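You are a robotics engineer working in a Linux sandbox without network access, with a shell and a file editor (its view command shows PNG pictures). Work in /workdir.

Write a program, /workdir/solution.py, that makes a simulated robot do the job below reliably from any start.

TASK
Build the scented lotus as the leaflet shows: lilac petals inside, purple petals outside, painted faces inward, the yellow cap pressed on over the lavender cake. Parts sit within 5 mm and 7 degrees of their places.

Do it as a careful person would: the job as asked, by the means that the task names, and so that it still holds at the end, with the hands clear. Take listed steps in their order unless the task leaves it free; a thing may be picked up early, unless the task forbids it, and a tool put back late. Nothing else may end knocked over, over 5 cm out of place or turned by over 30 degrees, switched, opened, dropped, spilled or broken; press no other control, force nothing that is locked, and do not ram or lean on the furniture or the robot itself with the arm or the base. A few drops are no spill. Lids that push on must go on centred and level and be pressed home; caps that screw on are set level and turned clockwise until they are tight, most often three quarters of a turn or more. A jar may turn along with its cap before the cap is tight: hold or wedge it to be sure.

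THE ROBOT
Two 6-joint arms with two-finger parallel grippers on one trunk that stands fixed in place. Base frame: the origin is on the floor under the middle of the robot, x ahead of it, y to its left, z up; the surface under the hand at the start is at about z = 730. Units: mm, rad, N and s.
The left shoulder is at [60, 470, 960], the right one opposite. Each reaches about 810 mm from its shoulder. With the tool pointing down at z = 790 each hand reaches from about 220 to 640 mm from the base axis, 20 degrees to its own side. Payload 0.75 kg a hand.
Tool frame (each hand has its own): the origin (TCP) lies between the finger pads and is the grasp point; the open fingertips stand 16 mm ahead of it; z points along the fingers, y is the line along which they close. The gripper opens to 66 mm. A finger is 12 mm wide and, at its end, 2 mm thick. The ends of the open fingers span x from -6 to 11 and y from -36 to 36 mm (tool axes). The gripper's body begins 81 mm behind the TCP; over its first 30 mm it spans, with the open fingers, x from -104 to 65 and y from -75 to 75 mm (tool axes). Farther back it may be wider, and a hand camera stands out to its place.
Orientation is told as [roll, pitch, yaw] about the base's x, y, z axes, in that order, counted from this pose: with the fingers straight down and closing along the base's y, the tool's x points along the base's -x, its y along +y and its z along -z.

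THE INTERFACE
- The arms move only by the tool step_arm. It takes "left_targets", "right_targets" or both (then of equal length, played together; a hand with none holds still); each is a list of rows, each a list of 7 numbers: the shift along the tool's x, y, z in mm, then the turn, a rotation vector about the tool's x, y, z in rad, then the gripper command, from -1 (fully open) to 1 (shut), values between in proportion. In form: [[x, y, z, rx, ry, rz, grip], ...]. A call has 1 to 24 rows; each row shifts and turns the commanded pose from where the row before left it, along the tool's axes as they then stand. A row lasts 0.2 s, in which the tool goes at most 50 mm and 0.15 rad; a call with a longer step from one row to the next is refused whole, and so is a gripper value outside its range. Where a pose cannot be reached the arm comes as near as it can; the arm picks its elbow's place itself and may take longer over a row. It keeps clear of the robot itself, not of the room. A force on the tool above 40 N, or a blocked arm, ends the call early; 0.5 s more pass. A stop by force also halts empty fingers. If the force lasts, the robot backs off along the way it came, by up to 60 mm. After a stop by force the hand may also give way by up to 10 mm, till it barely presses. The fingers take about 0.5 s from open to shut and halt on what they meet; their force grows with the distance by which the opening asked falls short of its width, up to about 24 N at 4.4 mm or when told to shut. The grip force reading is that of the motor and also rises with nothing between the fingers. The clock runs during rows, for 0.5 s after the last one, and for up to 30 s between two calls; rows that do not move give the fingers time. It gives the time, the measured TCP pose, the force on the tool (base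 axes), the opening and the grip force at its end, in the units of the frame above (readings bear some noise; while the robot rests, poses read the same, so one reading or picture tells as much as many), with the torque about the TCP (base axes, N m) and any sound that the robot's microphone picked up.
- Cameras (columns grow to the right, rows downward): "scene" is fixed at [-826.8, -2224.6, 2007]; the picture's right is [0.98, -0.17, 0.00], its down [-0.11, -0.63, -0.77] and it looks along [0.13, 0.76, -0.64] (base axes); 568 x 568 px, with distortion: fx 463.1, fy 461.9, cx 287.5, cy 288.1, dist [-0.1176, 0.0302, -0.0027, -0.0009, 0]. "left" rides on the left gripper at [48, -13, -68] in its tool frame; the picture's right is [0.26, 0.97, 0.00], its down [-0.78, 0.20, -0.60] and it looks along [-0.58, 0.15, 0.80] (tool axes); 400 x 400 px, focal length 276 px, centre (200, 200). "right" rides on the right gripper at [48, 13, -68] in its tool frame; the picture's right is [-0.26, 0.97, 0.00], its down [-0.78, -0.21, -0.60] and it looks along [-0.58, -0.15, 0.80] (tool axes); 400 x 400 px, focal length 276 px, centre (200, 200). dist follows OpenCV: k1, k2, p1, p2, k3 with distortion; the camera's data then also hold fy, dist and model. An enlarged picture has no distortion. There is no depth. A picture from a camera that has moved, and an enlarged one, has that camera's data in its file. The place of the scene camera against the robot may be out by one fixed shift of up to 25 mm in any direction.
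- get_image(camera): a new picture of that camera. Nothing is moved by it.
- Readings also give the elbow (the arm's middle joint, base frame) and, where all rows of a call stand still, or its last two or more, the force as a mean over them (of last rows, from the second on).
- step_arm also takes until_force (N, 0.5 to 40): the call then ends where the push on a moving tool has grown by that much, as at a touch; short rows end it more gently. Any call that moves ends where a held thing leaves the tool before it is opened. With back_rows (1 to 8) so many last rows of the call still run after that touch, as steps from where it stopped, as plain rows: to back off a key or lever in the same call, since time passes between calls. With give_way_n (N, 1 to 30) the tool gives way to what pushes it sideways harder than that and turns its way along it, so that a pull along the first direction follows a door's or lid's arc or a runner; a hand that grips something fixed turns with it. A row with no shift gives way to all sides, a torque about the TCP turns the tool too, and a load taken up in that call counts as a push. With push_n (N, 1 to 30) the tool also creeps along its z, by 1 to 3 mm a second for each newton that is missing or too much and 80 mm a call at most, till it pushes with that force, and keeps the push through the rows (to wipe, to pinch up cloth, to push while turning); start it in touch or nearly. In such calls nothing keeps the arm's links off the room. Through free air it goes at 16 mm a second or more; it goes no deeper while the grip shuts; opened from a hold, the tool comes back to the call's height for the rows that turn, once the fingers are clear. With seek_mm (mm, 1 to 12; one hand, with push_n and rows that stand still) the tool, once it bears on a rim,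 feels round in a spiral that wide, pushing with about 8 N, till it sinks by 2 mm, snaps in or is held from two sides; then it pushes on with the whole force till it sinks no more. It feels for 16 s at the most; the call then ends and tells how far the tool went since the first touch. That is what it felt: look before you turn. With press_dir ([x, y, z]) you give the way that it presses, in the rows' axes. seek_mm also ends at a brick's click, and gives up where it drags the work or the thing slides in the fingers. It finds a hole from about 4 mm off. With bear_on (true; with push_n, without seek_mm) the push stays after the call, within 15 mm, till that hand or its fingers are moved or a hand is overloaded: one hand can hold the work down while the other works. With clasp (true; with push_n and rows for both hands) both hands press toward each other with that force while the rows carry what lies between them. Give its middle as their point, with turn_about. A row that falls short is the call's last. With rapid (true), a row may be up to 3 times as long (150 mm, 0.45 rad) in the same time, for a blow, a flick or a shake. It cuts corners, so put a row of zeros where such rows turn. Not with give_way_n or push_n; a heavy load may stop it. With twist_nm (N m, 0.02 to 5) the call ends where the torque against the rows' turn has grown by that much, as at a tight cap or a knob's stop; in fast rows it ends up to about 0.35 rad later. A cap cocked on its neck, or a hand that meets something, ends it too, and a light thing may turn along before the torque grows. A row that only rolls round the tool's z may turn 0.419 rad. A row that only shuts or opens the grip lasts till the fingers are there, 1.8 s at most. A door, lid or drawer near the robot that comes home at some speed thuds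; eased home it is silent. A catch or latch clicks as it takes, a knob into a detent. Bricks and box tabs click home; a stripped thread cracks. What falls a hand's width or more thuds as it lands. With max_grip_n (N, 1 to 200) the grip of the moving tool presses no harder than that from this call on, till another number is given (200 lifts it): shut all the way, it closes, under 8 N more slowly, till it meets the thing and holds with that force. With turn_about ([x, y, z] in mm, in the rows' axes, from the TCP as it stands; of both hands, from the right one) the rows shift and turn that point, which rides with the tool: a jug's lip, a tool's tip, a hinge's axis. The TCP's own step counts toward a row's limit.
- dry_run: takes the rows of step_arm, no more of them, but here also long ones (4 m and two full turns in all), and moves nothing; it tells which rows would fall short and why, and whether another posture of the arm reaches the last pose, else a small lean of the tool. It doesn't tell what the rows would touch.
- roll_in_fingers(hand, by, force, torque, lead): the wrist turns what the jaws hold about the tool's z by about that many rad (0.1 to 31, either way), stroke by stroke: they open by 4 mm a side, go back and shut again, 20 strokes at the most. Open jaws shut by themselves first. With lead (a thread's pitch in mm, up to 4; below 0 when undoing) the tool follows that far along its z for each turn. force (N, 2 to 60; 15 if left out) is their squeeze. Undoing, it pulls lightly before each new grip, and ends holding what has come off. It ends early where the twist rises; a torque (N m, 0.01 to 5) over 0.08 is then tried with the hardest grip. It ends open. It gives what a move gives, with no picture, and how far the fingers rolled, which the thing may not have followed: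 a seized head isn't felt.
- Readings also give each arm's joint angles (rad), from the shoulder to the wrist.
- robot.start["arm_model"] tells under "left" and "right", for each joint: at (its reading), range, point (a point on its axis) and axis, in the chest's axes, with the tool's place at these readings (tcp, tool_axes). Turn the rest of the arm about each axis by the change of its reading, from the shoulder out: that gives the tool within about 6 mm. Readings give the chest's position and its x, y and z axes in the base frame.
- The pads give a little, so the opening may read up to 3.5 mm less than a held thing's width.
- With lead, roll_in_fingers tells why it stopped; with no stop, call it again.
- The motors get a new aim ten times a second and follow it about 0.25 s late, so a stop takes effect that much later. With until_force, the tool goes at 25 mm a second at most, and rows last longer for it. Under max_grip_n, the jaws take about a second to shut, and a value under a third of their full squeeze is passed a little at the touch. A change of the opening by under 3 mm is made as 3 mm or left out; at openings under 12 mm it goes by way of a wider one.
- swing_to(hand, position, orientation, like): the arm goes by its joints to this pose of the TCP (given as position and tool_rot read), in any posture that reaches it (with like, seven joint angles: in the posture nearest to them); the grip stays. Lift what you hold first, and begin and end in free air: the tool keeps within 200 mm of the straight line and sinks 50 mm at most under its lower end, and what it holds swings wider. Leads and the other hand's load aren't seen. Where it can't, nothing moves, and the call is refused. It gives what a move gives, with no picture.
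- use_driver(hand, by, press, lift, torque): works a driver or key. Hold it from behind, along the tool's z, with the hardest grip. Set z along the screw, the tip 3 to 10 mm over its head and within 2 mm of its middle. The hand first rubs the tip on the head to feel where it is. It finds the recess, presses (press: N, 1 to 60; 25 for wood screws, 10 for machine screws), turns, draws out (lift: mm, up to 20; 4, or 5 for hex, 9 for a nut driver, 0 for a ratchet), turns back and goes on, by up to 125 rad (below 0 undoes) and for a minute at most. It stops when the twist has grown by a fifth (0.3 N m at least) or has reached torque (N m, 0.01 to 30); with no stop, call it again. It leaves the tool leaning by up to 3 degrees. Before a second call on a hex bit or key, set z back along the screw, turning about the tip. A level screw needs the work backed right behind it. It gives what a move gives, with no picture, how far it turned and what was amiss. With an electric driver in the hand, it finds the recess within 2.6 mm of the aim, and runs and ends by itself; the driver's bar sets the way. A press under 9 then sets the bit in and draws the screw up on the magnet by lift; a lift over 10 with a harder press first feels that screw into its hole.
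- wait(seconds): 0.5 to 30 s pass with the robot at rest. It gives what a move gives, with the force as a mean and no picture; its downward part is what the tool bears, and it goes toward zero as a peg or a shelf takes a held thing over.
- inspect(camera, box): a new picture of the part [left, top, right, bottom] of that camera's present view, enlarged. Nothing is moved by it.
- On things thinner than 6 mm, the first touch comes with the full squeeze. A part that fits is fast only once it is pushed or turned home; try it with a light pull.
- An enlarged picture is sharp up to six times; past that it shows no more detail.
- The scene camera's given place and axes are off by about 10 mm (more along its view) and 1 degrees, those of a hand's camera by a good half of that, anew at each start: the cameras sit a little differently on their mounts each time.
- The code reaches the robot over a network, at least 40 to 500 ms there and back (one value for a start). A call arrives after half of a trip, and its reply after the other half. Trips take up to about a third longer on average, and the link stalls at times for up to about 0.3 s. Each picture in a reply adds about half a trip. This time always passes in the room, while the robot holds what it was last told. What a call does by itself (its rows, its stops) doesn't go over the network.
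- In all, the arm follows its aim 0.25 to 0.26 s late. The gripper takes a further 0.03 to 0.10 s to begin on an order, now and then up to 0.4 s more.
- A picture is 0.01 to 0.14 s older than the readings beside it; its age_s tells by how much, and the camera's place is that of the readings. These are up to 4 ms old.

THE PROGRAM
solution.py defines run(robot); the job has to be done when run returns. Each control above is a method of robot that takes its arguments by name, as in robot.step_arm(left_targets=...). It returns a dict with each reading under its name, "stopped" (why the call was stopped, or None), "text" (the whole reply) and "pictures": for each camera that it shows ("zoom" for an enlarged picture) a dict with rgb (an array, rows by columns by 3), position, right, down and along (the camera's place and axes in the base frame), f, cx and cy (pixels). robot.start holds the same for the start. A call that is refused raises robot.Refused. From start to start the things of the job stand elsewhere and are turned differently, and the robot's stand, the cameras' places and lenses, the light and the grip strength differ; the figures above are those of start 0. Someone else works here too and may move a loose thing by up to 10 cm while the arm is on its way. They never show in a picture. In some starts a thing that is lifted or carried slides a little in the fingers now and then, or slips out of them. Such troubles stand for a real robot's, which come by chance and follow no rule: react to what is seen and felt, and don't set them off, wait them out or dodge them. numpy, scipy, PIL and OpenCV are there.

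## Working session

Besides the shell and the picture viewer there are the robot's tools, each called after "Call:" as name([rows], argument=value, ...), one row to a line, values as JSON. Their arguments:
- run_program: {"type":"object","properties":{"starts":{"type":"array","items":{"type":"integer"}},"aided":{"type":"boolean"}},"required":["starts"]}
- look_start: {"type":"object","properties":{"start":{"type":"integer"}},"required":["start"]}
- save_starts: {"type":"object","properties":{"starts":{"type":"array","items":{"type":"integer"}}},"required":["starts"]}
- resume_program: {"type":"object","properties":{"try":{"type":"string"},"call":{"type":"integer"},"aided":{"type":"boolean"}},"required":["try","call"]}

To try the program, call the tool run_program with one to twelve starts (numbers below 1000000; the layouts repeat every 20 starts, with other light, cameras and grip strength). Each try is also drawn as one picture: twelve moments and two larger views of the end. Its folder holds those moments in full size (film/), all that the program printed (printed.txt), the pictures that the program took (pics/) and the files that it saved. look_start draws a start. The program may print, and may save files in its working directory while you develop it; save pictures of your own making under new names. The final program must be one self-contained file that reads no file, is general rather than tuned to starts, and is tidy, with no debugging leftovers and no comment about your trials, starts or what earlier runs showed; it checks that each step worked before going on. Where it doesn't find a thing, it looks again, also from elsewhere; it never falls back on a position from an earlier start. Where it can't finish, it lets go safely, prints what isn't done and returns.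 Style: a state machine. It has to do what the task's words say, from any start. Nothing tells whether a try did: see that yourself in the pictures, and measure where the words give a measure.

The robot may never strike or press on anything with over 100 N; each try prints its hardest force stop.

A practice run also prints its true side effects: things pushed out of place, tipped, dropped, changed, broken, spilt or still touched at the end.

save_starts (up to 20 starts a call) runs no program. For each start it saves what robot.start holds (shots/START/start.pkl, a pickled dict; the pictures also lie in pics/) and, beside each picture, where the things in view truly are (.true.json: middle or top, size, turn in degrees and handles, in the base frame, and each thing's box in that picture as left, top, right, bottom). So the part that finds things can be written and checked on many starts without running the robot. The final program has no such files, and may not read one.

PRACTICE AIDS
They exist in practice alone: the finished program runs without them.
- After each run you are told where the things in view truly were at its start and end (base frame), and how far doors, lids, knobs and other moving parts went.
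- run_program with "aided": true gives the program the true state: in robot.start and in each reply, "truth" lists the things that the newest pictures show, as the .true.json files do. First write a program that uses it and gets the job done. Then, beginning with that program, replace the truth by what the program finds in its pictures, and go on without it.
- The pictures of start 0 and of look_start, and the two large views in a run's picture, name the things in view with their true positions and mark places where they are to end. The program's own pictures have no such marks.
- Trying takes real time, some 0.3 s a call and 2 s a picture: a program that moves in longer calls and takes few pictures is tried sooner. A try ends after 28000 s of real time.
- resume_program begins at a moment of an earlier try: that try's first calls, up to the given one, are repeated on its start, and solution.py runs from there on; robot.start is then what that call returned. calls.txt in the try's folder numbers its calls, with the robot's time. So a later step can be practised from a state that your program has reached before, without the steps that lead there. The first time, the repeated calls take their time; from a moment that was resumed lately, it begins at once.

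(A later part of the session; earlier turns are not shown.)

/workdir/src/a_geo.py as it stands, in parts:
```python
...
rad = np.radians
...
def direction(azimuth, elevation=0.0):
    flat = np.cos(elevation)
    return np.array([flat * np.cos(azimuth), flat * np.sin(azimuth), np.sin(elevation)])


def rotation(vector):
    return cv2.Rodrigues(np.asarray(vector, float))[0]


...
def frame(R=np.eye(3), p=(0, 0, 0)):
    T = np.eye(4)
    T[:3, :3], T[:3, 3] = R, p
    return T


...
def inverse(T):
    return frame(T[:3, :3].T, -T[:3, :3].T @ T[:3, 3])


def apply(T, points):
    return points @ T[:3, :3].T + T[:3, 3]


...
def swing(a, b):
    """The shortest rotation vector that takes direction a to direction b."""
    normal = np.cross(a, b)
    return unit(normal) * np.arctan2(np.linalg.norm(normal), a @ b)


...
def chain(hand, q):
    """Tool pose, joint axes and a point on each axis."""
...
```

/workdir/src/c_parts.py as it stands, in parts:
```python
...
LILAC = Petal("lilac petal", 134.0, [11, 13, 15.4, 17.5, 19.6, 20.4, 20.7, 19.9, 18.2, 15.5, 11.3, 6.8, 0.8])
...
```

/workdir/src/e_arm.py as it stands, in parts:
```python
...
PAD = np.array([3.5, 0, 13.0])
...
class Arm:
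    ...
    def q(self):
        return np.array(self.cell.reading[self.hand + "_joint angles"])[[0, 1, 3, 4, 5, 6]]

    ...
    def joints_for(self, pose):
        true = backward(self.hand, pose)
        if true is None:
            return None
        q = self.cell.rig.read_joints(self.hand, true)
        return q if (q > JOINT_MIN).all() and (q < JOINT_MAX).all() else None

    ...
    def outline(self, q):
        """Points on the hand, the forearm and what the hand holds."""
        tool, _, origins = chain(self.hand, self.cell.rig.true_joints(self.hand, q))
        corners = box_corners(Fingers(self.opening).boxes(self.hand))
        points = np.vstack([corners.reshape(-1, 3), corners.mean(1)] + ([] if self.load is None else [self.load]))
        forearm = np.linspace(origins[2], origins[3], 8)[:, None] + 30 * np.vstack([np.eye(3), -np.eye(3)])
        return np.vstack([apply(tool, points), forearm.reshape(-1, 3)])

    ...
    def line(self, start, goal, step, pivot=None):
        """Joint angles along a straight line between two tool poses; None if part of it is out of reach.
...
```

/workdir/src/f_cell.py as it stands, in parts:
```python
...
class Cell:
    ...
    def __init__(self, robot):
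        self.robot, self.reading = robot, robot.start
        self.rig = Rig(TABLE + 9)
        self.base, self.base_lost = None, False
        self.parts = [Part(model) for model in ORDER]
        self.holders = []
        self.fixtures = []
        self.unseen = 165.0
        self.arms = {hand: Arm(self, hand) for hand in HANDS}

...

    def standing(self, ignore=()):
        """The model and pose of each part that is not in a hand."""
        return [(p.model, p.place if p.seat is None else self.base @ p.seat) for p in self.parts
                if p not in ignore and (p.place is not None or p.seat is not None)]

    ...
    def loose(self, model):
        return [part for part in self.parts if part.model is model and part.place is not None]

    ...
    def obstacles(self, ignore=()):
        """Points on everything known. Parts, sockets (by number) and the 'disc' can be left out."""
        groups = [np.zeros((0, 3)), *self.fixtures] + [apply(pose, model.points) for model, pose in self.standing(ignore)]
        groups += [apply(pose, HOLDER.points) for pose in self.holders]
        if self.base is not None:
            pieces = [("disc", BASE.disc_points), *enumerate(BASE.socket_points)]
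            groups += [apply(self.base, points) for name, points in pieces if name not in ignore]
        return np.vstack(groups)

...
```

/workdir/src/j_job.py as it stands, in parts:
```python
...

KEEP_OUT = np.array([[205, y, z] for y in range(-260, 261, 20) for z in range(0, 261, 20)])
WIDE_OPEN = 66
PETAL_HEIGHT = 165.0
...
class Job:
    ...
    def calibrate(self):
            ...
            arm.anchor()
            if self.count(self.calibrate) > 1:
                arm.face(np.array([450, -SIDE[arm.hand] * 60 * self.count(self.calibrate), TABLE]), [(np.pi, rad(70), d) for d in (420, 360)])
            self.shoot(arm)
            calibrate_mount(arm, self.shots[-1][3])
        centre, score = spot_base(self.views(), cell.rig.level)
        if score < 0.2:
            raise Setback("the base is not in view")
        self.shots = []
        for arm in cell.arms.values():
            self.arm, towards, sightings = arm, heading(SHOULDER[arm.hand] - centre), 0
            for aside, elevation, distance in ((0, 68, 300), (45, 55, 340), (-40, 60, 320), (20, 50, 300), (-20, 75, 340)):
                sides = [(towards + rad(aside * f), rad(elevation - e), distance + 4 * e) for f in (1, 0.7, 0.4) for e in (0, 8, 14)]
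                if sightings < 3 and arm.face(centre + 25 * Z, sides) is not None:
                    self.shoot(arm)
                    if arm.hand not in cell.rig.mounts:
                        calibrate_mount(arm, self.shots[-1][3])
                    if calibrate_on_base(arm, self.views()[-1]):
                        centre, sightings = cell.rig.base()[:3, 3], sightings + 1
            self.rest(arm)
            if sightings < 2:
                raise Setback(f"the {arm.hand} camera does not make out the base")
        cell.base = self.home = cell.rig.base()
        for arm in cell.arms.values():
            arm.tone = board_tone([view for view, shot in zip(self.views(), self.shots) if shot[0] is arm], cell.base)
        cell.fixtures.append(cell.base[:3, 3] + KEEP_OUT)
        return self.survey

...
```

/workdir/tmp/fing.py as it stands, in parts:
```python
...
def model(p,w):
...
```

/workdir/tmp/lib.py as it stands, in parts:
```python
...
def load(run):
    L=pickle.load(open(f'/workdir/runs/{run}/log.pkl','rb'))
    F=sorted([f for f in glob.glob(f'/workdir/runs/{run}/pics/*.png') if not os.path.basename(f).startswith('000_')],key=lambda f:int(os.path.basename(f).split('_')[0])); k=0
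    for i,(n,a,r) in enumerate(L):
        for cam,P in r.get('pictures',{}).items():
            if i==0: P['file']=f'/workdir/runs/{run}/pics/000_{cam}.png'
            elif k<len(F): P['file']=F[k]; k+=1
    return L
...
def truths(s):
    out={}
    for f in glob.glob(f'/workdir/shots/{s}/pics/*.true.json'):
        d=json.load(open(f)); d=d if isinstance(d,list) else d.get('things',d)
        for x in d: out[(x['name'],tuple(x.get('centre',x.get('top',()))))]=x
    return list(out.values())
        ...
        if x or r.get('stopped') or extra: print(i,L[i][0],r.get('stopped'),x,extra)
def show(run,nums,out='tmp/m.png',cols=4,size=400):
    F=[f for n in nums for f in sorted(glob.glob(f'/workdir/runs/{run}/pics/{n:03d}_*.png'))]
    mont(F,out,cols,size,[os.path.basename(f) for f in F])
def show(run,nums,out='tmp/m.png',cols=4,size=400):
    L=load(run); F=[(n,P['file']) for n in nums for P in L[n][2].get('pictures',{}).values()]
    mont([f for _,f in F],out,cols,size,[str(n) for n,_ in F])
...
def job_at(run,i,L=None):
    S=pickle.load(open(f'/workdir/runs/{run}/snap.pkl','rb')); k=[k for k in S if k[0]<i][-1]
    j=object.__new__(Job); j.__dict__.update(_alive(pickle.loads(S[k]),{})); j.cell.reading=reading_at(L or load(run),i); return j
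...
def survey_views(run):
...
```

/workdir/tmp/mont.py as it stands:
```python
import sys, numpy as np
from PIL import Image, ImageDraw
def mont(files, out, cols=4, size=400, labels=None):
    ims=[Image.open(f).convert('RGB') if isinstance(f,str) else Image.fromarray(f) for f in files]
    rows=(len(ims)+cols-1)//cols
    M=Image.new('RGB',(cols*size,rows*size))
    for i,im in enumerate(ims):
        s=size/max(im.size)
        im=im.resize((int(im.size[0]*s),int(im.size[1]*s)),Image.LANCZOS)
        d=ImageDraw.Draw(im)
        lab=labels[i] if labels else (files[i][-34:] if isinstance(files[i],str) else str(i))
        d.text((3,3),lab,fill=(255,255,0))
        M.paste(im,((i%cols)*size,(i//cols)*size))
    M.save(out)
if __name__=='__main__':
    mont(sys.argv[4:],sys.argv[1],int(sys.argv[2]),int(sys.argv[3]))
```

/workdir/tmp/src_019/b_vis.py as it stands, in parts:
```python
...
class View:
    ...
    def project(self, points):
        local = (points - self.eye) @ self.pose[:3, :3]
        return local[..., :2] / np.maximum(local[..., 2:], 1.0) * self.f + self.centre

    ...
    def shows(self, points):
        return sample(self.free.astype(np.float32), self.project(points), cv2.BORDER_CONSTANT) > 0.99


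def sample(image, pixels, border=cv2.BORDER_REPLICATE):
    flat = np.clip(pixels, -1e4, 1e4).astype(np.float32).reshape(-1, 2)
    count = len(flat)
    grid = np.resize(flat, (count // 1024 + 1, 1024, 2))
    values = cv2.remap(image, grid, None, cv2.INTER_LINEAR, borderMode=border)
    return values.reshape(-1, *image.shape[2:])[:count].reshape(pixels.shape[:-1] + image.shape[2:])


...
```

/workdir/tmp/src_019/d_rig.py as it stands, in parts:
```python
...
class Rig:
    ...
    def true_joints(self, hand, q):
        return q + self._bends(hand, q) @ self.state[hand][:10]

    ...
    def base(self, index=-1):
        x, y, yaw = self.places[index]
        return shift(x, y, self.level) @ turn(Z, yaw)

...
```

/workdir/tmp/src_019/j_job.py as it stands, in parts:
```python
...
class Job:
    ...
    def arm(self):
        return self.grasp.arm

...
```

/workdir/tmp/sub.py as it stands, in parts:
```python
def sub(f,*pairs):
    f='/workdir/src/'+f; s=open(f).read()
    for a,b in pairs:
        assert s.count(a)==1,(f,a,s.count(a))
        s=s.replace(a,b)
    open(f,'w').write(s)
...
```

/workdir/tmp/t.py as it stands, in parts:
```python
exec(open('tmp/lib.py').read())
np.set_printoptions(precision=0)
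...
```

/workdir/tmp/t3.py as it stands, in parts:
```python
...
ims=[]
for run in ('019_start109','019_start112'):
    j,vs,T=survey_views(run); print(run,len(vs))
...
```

View /workdir/runs/021_start109/film.png

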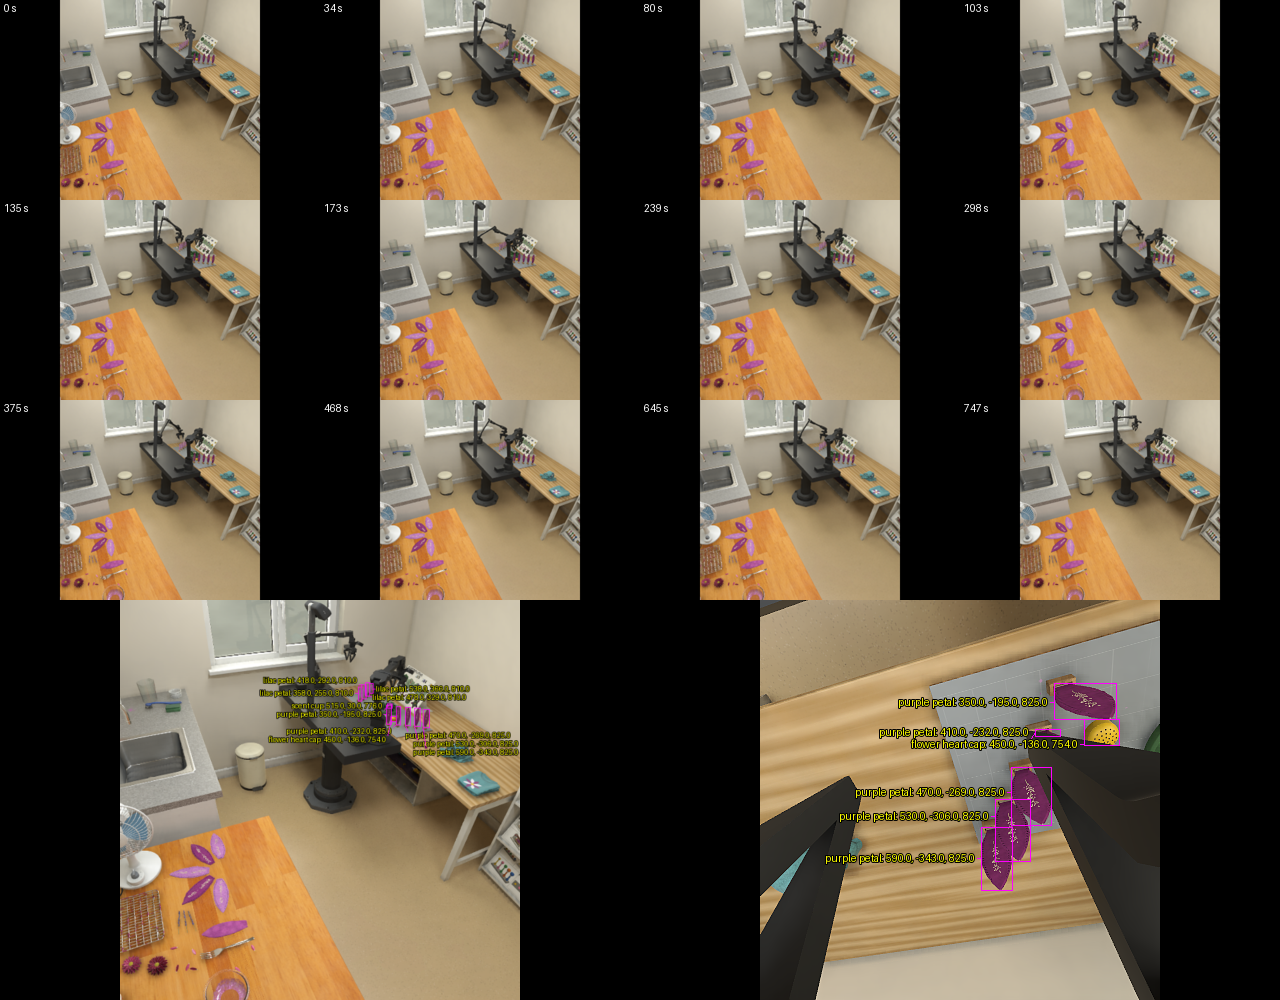

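```bash
cd /workdir && cat > tmp/t4.py <<'E'
exec(open('tmp/lib.py').read())
ims=[]
for run in ('019_start109','019_start111','019_start112'):
    j,vs,T=survey_views(run); b=j.cell.base[:3,3]
    g=np.mgrid[1100:100:-3,900:-900:-3].transpose(1,2,0); P=np.dstack([g,np.full(g.shape[:2],730.)])
    st=np.array([np.where(v.shows(P)[...,None]&(apply(inverse(v.pose),P)[...,2:]>50),sample(v.rgb,v.project(P)),np.nan) for v in vs])
    im=np.nan_to_num(np.nanmedian(st,0)).astype(np.uint8).copy()
    for y in range(-800,900,100): cv2.putText(im,str(y),(int((900-y)/3)-10,325),0,.3,(255,255,0)); cv2.line(im,((900-y)//3,0),((900-y)//3,315),(255,255,255),1) if y in(600,700,-600) else 0
    for x in range(200,1100,100): cv2.putText(im,str(x),(0,int((1100-x)/3)+3),0,.3,(255,255,0))
    cv2.putText(im,run+str(b.round()),(30,12),0,.4,(0,255,255))
    ims.append(cv2.resize(im,None,fx=1.4,fy=1.4))
cv2.imwrite('tmp/m.png',np.vstack(ims)[...,::-1])
E
python3 tmp/t4.py 2>/dev/null
```

```text
(no output)
```

View /workdir/tmp/m.png

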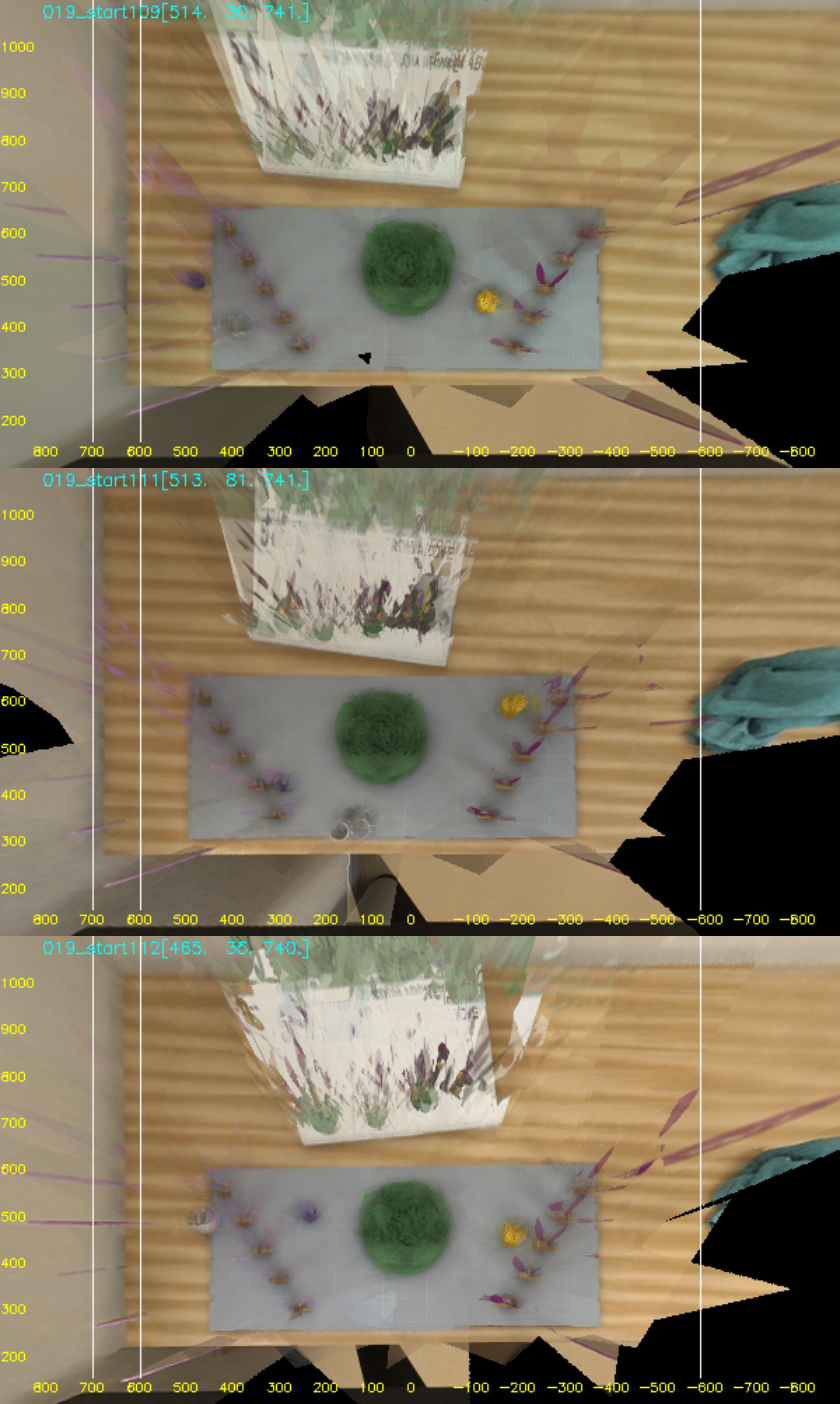

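```bash
cd /workdir && grep -E "examined|found|parts" runs/021_start14/trace.txt | head -8 | cut -c1-400; grep -n "examine lav" runs/021_start14/trace.txt | head -2; python3 - <<'E'
exec(open('tmp/lib.py').read())
for s in range(20):
    T=truths(s); b=[t for t in T if 'base' in t['name']][0]['centre']; print(s,[(np.array(t['centre'])-b,t['yaw']) for t in T if 'leaflet' in t['name']][:1],end='; ')
L=load('021_start14'); n=[i for i,(a,b,r) in enumerate(L) if a in('get_image','inspect') and 80<i<100]; print(n)
show('021_start14',n[-8:],size=400)
E
```

```text
46 found scent cup (0.86 [524.8 260.3 754.6]) (0.28 [ 731.2 -103.9  754.6])
46 found lavender cake (0.49 [718.3 372.2 754.6])
46 found yellow cap (0.92 [ 583.1 -133.9  754.6])
46 parts (sce [525. 260. 742.] 0) (lav [718. 372. 740.] 0) (yel [ 583. -134.  740.] 0) (lil [646. 408. 742.] 4) (lil [525. 332. 742.] 0) (lil [463. 294. 742.] 1) (lil [402. 259. 743.] 1) (lil [582. 371. 742.] -3) (pur [ 644. -338.  742.] -1) (pur [ 402. -194.  742.] -1) (pur [ 464. -230.  742.] 0) (pur [ 523. -266.  742.] 0) (pur [ 583. -303.  743.] 1)
55 examined [521.9 263.5 751.3] [-0.  0.  1.] [518.8 258.  773.6]
87 examined [727.6 376.6 745.2] [-1.  -0.1 -0. ] [727.1 376.2 751.1]
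99 examined [727.2 377.  744.7] [-1.  -0.1  0. ] [728.5 375.5 750.9]
111 examined [726.3 377.2 744. ] [-1.  -0.1  0. ] [726.7 376.4 750. ]
39:78 == examine lavender cake t=145
46:89 == examine lavender cake t=172
0 []; 1 []; 2 []; 3 []; 4 []; 5 [(array([291., -66.,  99.]), -88.0)]; 6 []; 7 []; 8 []; 9 []; 10 []; 11 []; 12 [(array([299.,  13.,  99.]), -85.0)]; 13 []; 14 []; 15 [(array([261., -28.,  99.]), -90.0)]; 16 [(array([284.,  22.,  99.]), -88.0)]; 17 []; 18 [(array([291., -83.,  99.]), -91.0)]; 19 []; [82, 83, 86, 87, 94, 95, 98, 99]
```

View /workdir/tmp/m.png

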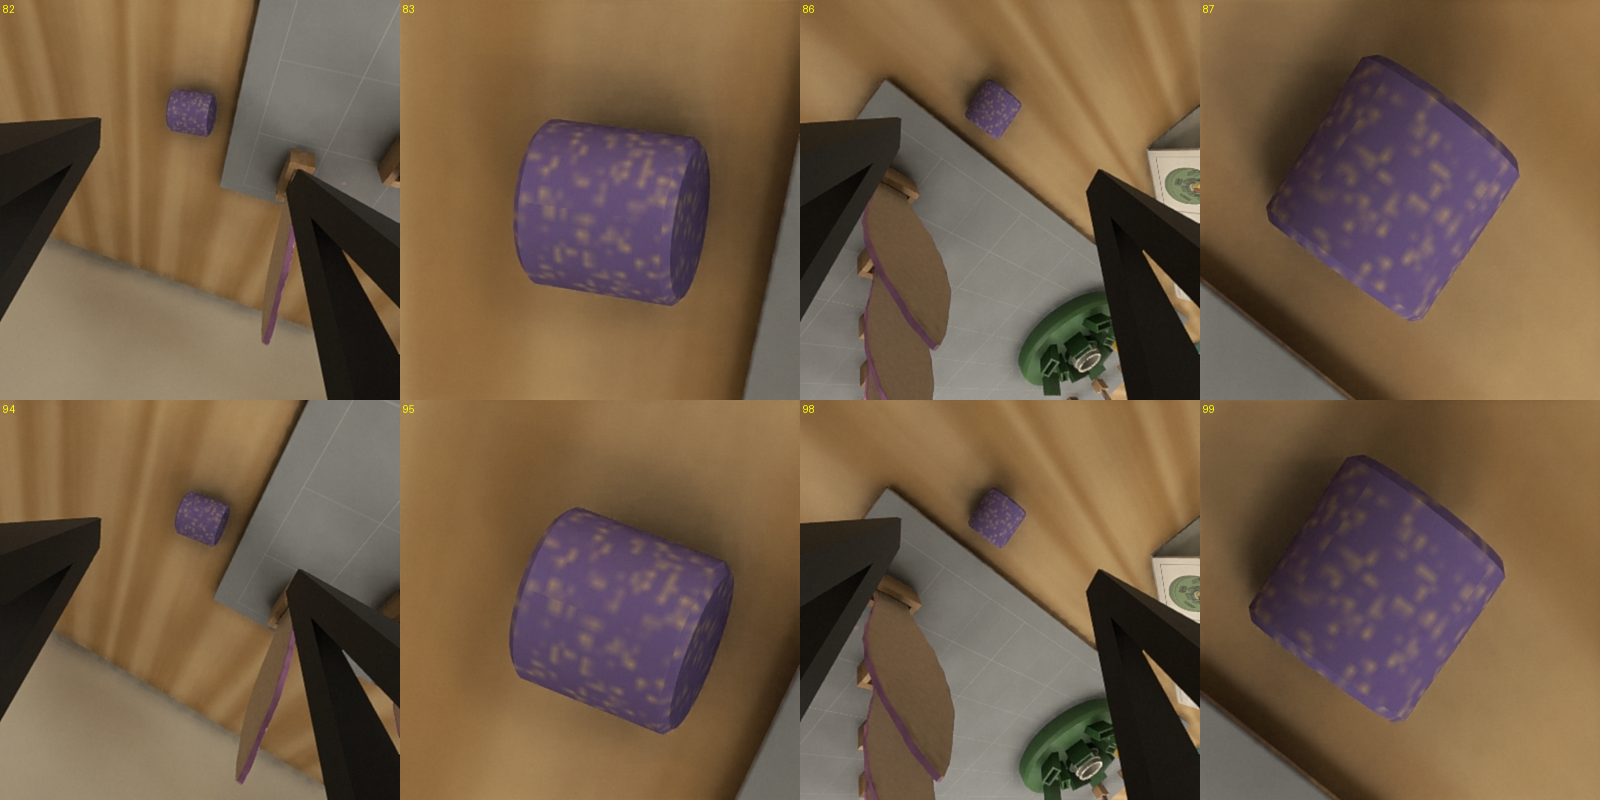

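```bash
cd /workdir && python3 - <<'E'
exec(open('tmp/sub.py').read())
sub('e_arm.py',("""            tool, _, origins = chain(self.hand, self.cell.rig.true_joints(self.hand, q))
            local = apply(inverse(tool), points)
            near = np.linalg.norm(local + 60 * Z, axis=1) < 250
            gaps = [60.0, (apply(tool, np.vstack([corners, carried]))[:, 2] - floor).min()]
""","""            tool, _, origins = chain(self.hand, self.cell.rig.true_joints(self.hand, q))
            local, hull = apply(inverse(tool), points), apply(tool, np.vstack([corners, carried]))
            near = np.linalg.norm(local + 60 * Z, axis=1) < 250
            gaps = [60.0, (hull[:, 2] - floor).min(), self.cell.wall - max(hull[:, 1].max(), origins[2:4, 1].max() + 35)]
"""))
sub('f_cell.py',("        self.fixtures = []\n","        self.leaflet, self.wall = np.zeros((0, 3)), 620.0\n"),
("groups = [np.zeros((0, 3)), *self.fixtures] +","groups = [self.leaflet] +"),
("    def standing(self",'''    def lay_out(self, middle):
        """Places the leaflet behind, and the wall beside, the middle of the work."""
        self.leaflet = middle + np.array([[160 + 0.36 * z, y, z] for y in range(-300, 301, 20) for z in range(0, 261, 20)])
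        self.wall = middle[1] + 590

    def standing(self'''))
sub('j_job.py',("KEEP_OUT = np.array([[205, y, z] for y in range(-260, 261, 20) for z in range(0, 261, 20)])\n",""),
("        cell.fixtures.append(cell.base[:3, 3] + KEEP_OUT)\n","        cell.lay_out(cell.base[:3, 3])\n"),
("        self.shots = []\n        for arm in cell.arms.values():\n            self.arm, towards","        self.shots = []\n        cell.lay_out(centre)\n        for arm in cell.arms.values():\n            self.arm, towards"))
E
cat > tmp/t5.py <<'E'
exec(open('tmp/lib.py').read())
L=load('021_start14'); j=job_at('021_start14',88,L); c=j.cell; c.lay_out(c.base[:3,3]); p=c.parts[1]; arm=c.arms['left']; m=apply(p.place,p.model.middle); ax=p.place[:3,2]; print(m,ax)
for name,ign in (('all',[p]),('without last lilac',[p,max(c.loose(LILAC),key=lambda q:q.place[0,3])])):
  room=arm.room(ign,44,True); res=[]
  for az in range(0,360,10):
    for tilt in range(0,66,5):
        z=direction(rad(az),rad(tilt-90))
        for roll in range(0,360,10):
            R=rotation(z*rad(roll))@rotation(swing(Z,z)); y=R[:,1]
            if abs(y[2])>0.6: continue
            T=frame(R,m-R@PAD); q=arm.joints_for(T)
            if q is not None and q[2]>0.42:
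                r=room(q)
                if r>-8: res.append((r,az,tilt,np.degrees(np.arccos(abs(y@ax))),y[2],R[2,0],q[2]))
  res.sort(reverse=True); print(name,len(res)); print(np.array(res[:14]))
E
python3 tmp/t5.py
```

```text
[727.61 376.56 745.17] [-0.99 -0.11 -0.  ]
all 927
[[  0.   350.    40.    89.38  -0.22  -0.6    1.11]
 [  0.   350.    40.    81.53  -0.11  -0.63   1.11]
 [  0.   350.    40.    73.78   0.    -0.64   1.11]
 [  0.   350.    40.    66.25   0.11  -0.63   1.11]
 [  0.   350.    40.    66.25  -0.11   0.63   1.15]
 [  0.   350.    40.    59.07   0.22  -0.6    1.11]
 [  0.   350.    35.    89.62   0.2    0.54   1.04]
 [  0.   350.    35.    89.62  -0.2   -0.54   1.  ]
 [  0.   350.    35.    82.04  -0.1   -0.56   1.  ]
 [  0.   350.    35.    73.78   0.    -0.57   1.  ]
 [  0.   350.    35.    65.69   0.1   -0.56   1.  ]
 [  0.   350.    35.    65.69  -0.1    0.56   1.05]
 [  0.   350.    35.    57.89   0.2   -0.54   1.  ]
 [  0.   350.    35.    57.89  -0.2    0.54   1.04]]
without last lilac 927
[[  6.48 350.    25.    73.78   0.    -0.42   0.68]
 [  6.16 350.    30.    73.78   0.    -0.5    0.86]
 [  6.16 340.    30.    63.78   0.    -0.5    0.84]
 [  6.16 330.    30.    53.78   0.    -0.5    0.77]
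 [  6.14 340.    25.    63.78   0.     0.42   0.73]
 [  5.89   0.    35.    83.78   0.    -0.57   0.99]
 [  5.89 350.    35.    73.78   0.    -0.57   1.  ]
 [  5.89 340.    35.    63.78   0.    -0.57   0.98]
 [  5.89 330.    35.    53.78   0.    -0.57   0.91]
 [  5.89 320.    35.    43.78   0.    -0.57   0.8 ]
 [  5.77 340.    30.    63.78   0.     0.5    0.89]
 [  5.77 330.    30.    53.78   0.     0.5    0.83]
 [  5.44 340.    35.    63.78   0.     0.57   1.02]
 [  5.44 330.    35.    53.78   0.     0.57   0.95]]
```

```bash
cd /workdir && python3 - <<'E'
import glob,re,numpy as np
from collections import defaultdict
np.set_printoptions(precision=1,suppress=True,linewidth=220)
D=defaultdict(list)
for f in sorted(glob.glob('runs/019*/trace.txt')+glob.glob('runs/021*/trace.txt')):
    Ls=open(f).read().split('\n')
    for i,l in enumerate(Ls):
        m=re.match(r'\d+ == enter (\w+ \w+)',l)
        if m and 'lower' in Ls[i+1]:
            v=[np.array(x.split(),float) for x in re.findall(r'\[(.*?)\]',Ls[i+1])]
            o=np.array(re.findall(r'\[(.*?)\]',Ls[i-1])[0].split(),float)
            D[m[1]].append((o,v[0],v[1],'back' in Ls[i+2]))
for k,v in D.items():
    print(k,len(v),'hover err sd',np.std([x[0] for x in v],0),'entry sd',np.std([x[1] for x in v],0),'mean',np.mean([x[1] for x in v],0))
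    print('  z',np.sort([x[1][2] for x in v])); print('  lat',np.sort([np.hypot(*x[1][:2]) for x in v])[-12:])
E
```

```text
scent cup 13 hover err sd [1.8 1.6 1.9] entry sd [1.  1.  2.2] mean [ 0.6 -0.7  5.9]
  z [1.4 3.2 3.3 4.3 5.8 6.  6.2 6.3 7.  7.2 7.4 8.9 9.2]
  lat [0.6 0.6 0.9 0.9 0.9 1.  1.1 1.2 1.7 2.4 2.7 3.8]
lavender cake 8 hover err sd [1.5 2.4 2.1] entry sd [1.1 0.6 1.2] mean [ 0.5  0.4 12.4]
  z [10.5 10.9 12.  12.1 12.3 13.3 13.4 14.3]
  lat [0.3 0.4 0.8 1.  1.2 1.8 1.8 2.4]
yellow cap 10 hover err sd [2.3 1.4 2.1] entry sd [1.2 1.1 1.5] mean [ 1.1 -0.1  2. ]
  z [0.5 0.9 1.2 1.3 1.5 1.5 1.6 2.  4.6 5.4]
  lat [0.3 0.3 0.5 0.7 0.8 1.3 1.7 2.3 3.6 4. ]
lilac petal 38 hover err sd [1.7 2.  1.4] entry sd [1.5 0.8 2. ] mean [-0.5  0.2 13.9]
  z [11.7 11.8 11.9 12.1 12.2 12.2 12.2 12.3 12.3 12.3 12.4 12.5 12.5 12.5 12.6 13.  13.1 13.2 13.2 13.2 13.5 13.5 13.7 13.7 13.9 14.  14.2 14.2 14.3 14.3 15.5 15.7 16.6 16.8 17.2 17.5 19.5 19.9]
  lat [1.4 1.5 1.5 1.6 1.6 1.9 2.2 2.2 2.3 3.6 5.  5.5]
purple petal 35 hover err sd [1.9 2.1 1.2] entry sd [1.5 0.8 1.6] mean [-0.9  0.4 13.3]
  z [11.3 11.6 11.6 11.7 11.8 11.9 12.  12.1 12.3 12.4 12.5 12.6 12.6 12.6 12.7 12.8 12.9 12.9 13.  13.2 13.3 13.3 13.4 13.4 13.5 13.6 13.6 13.7 14.5 14.7 15.1 15.7 16.3 17.  18.7]
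  lat [1.4 1.6 1.6 1.6 2.  2.3 2.5 2.5 2.6 4.4 4.7 6.3]
```

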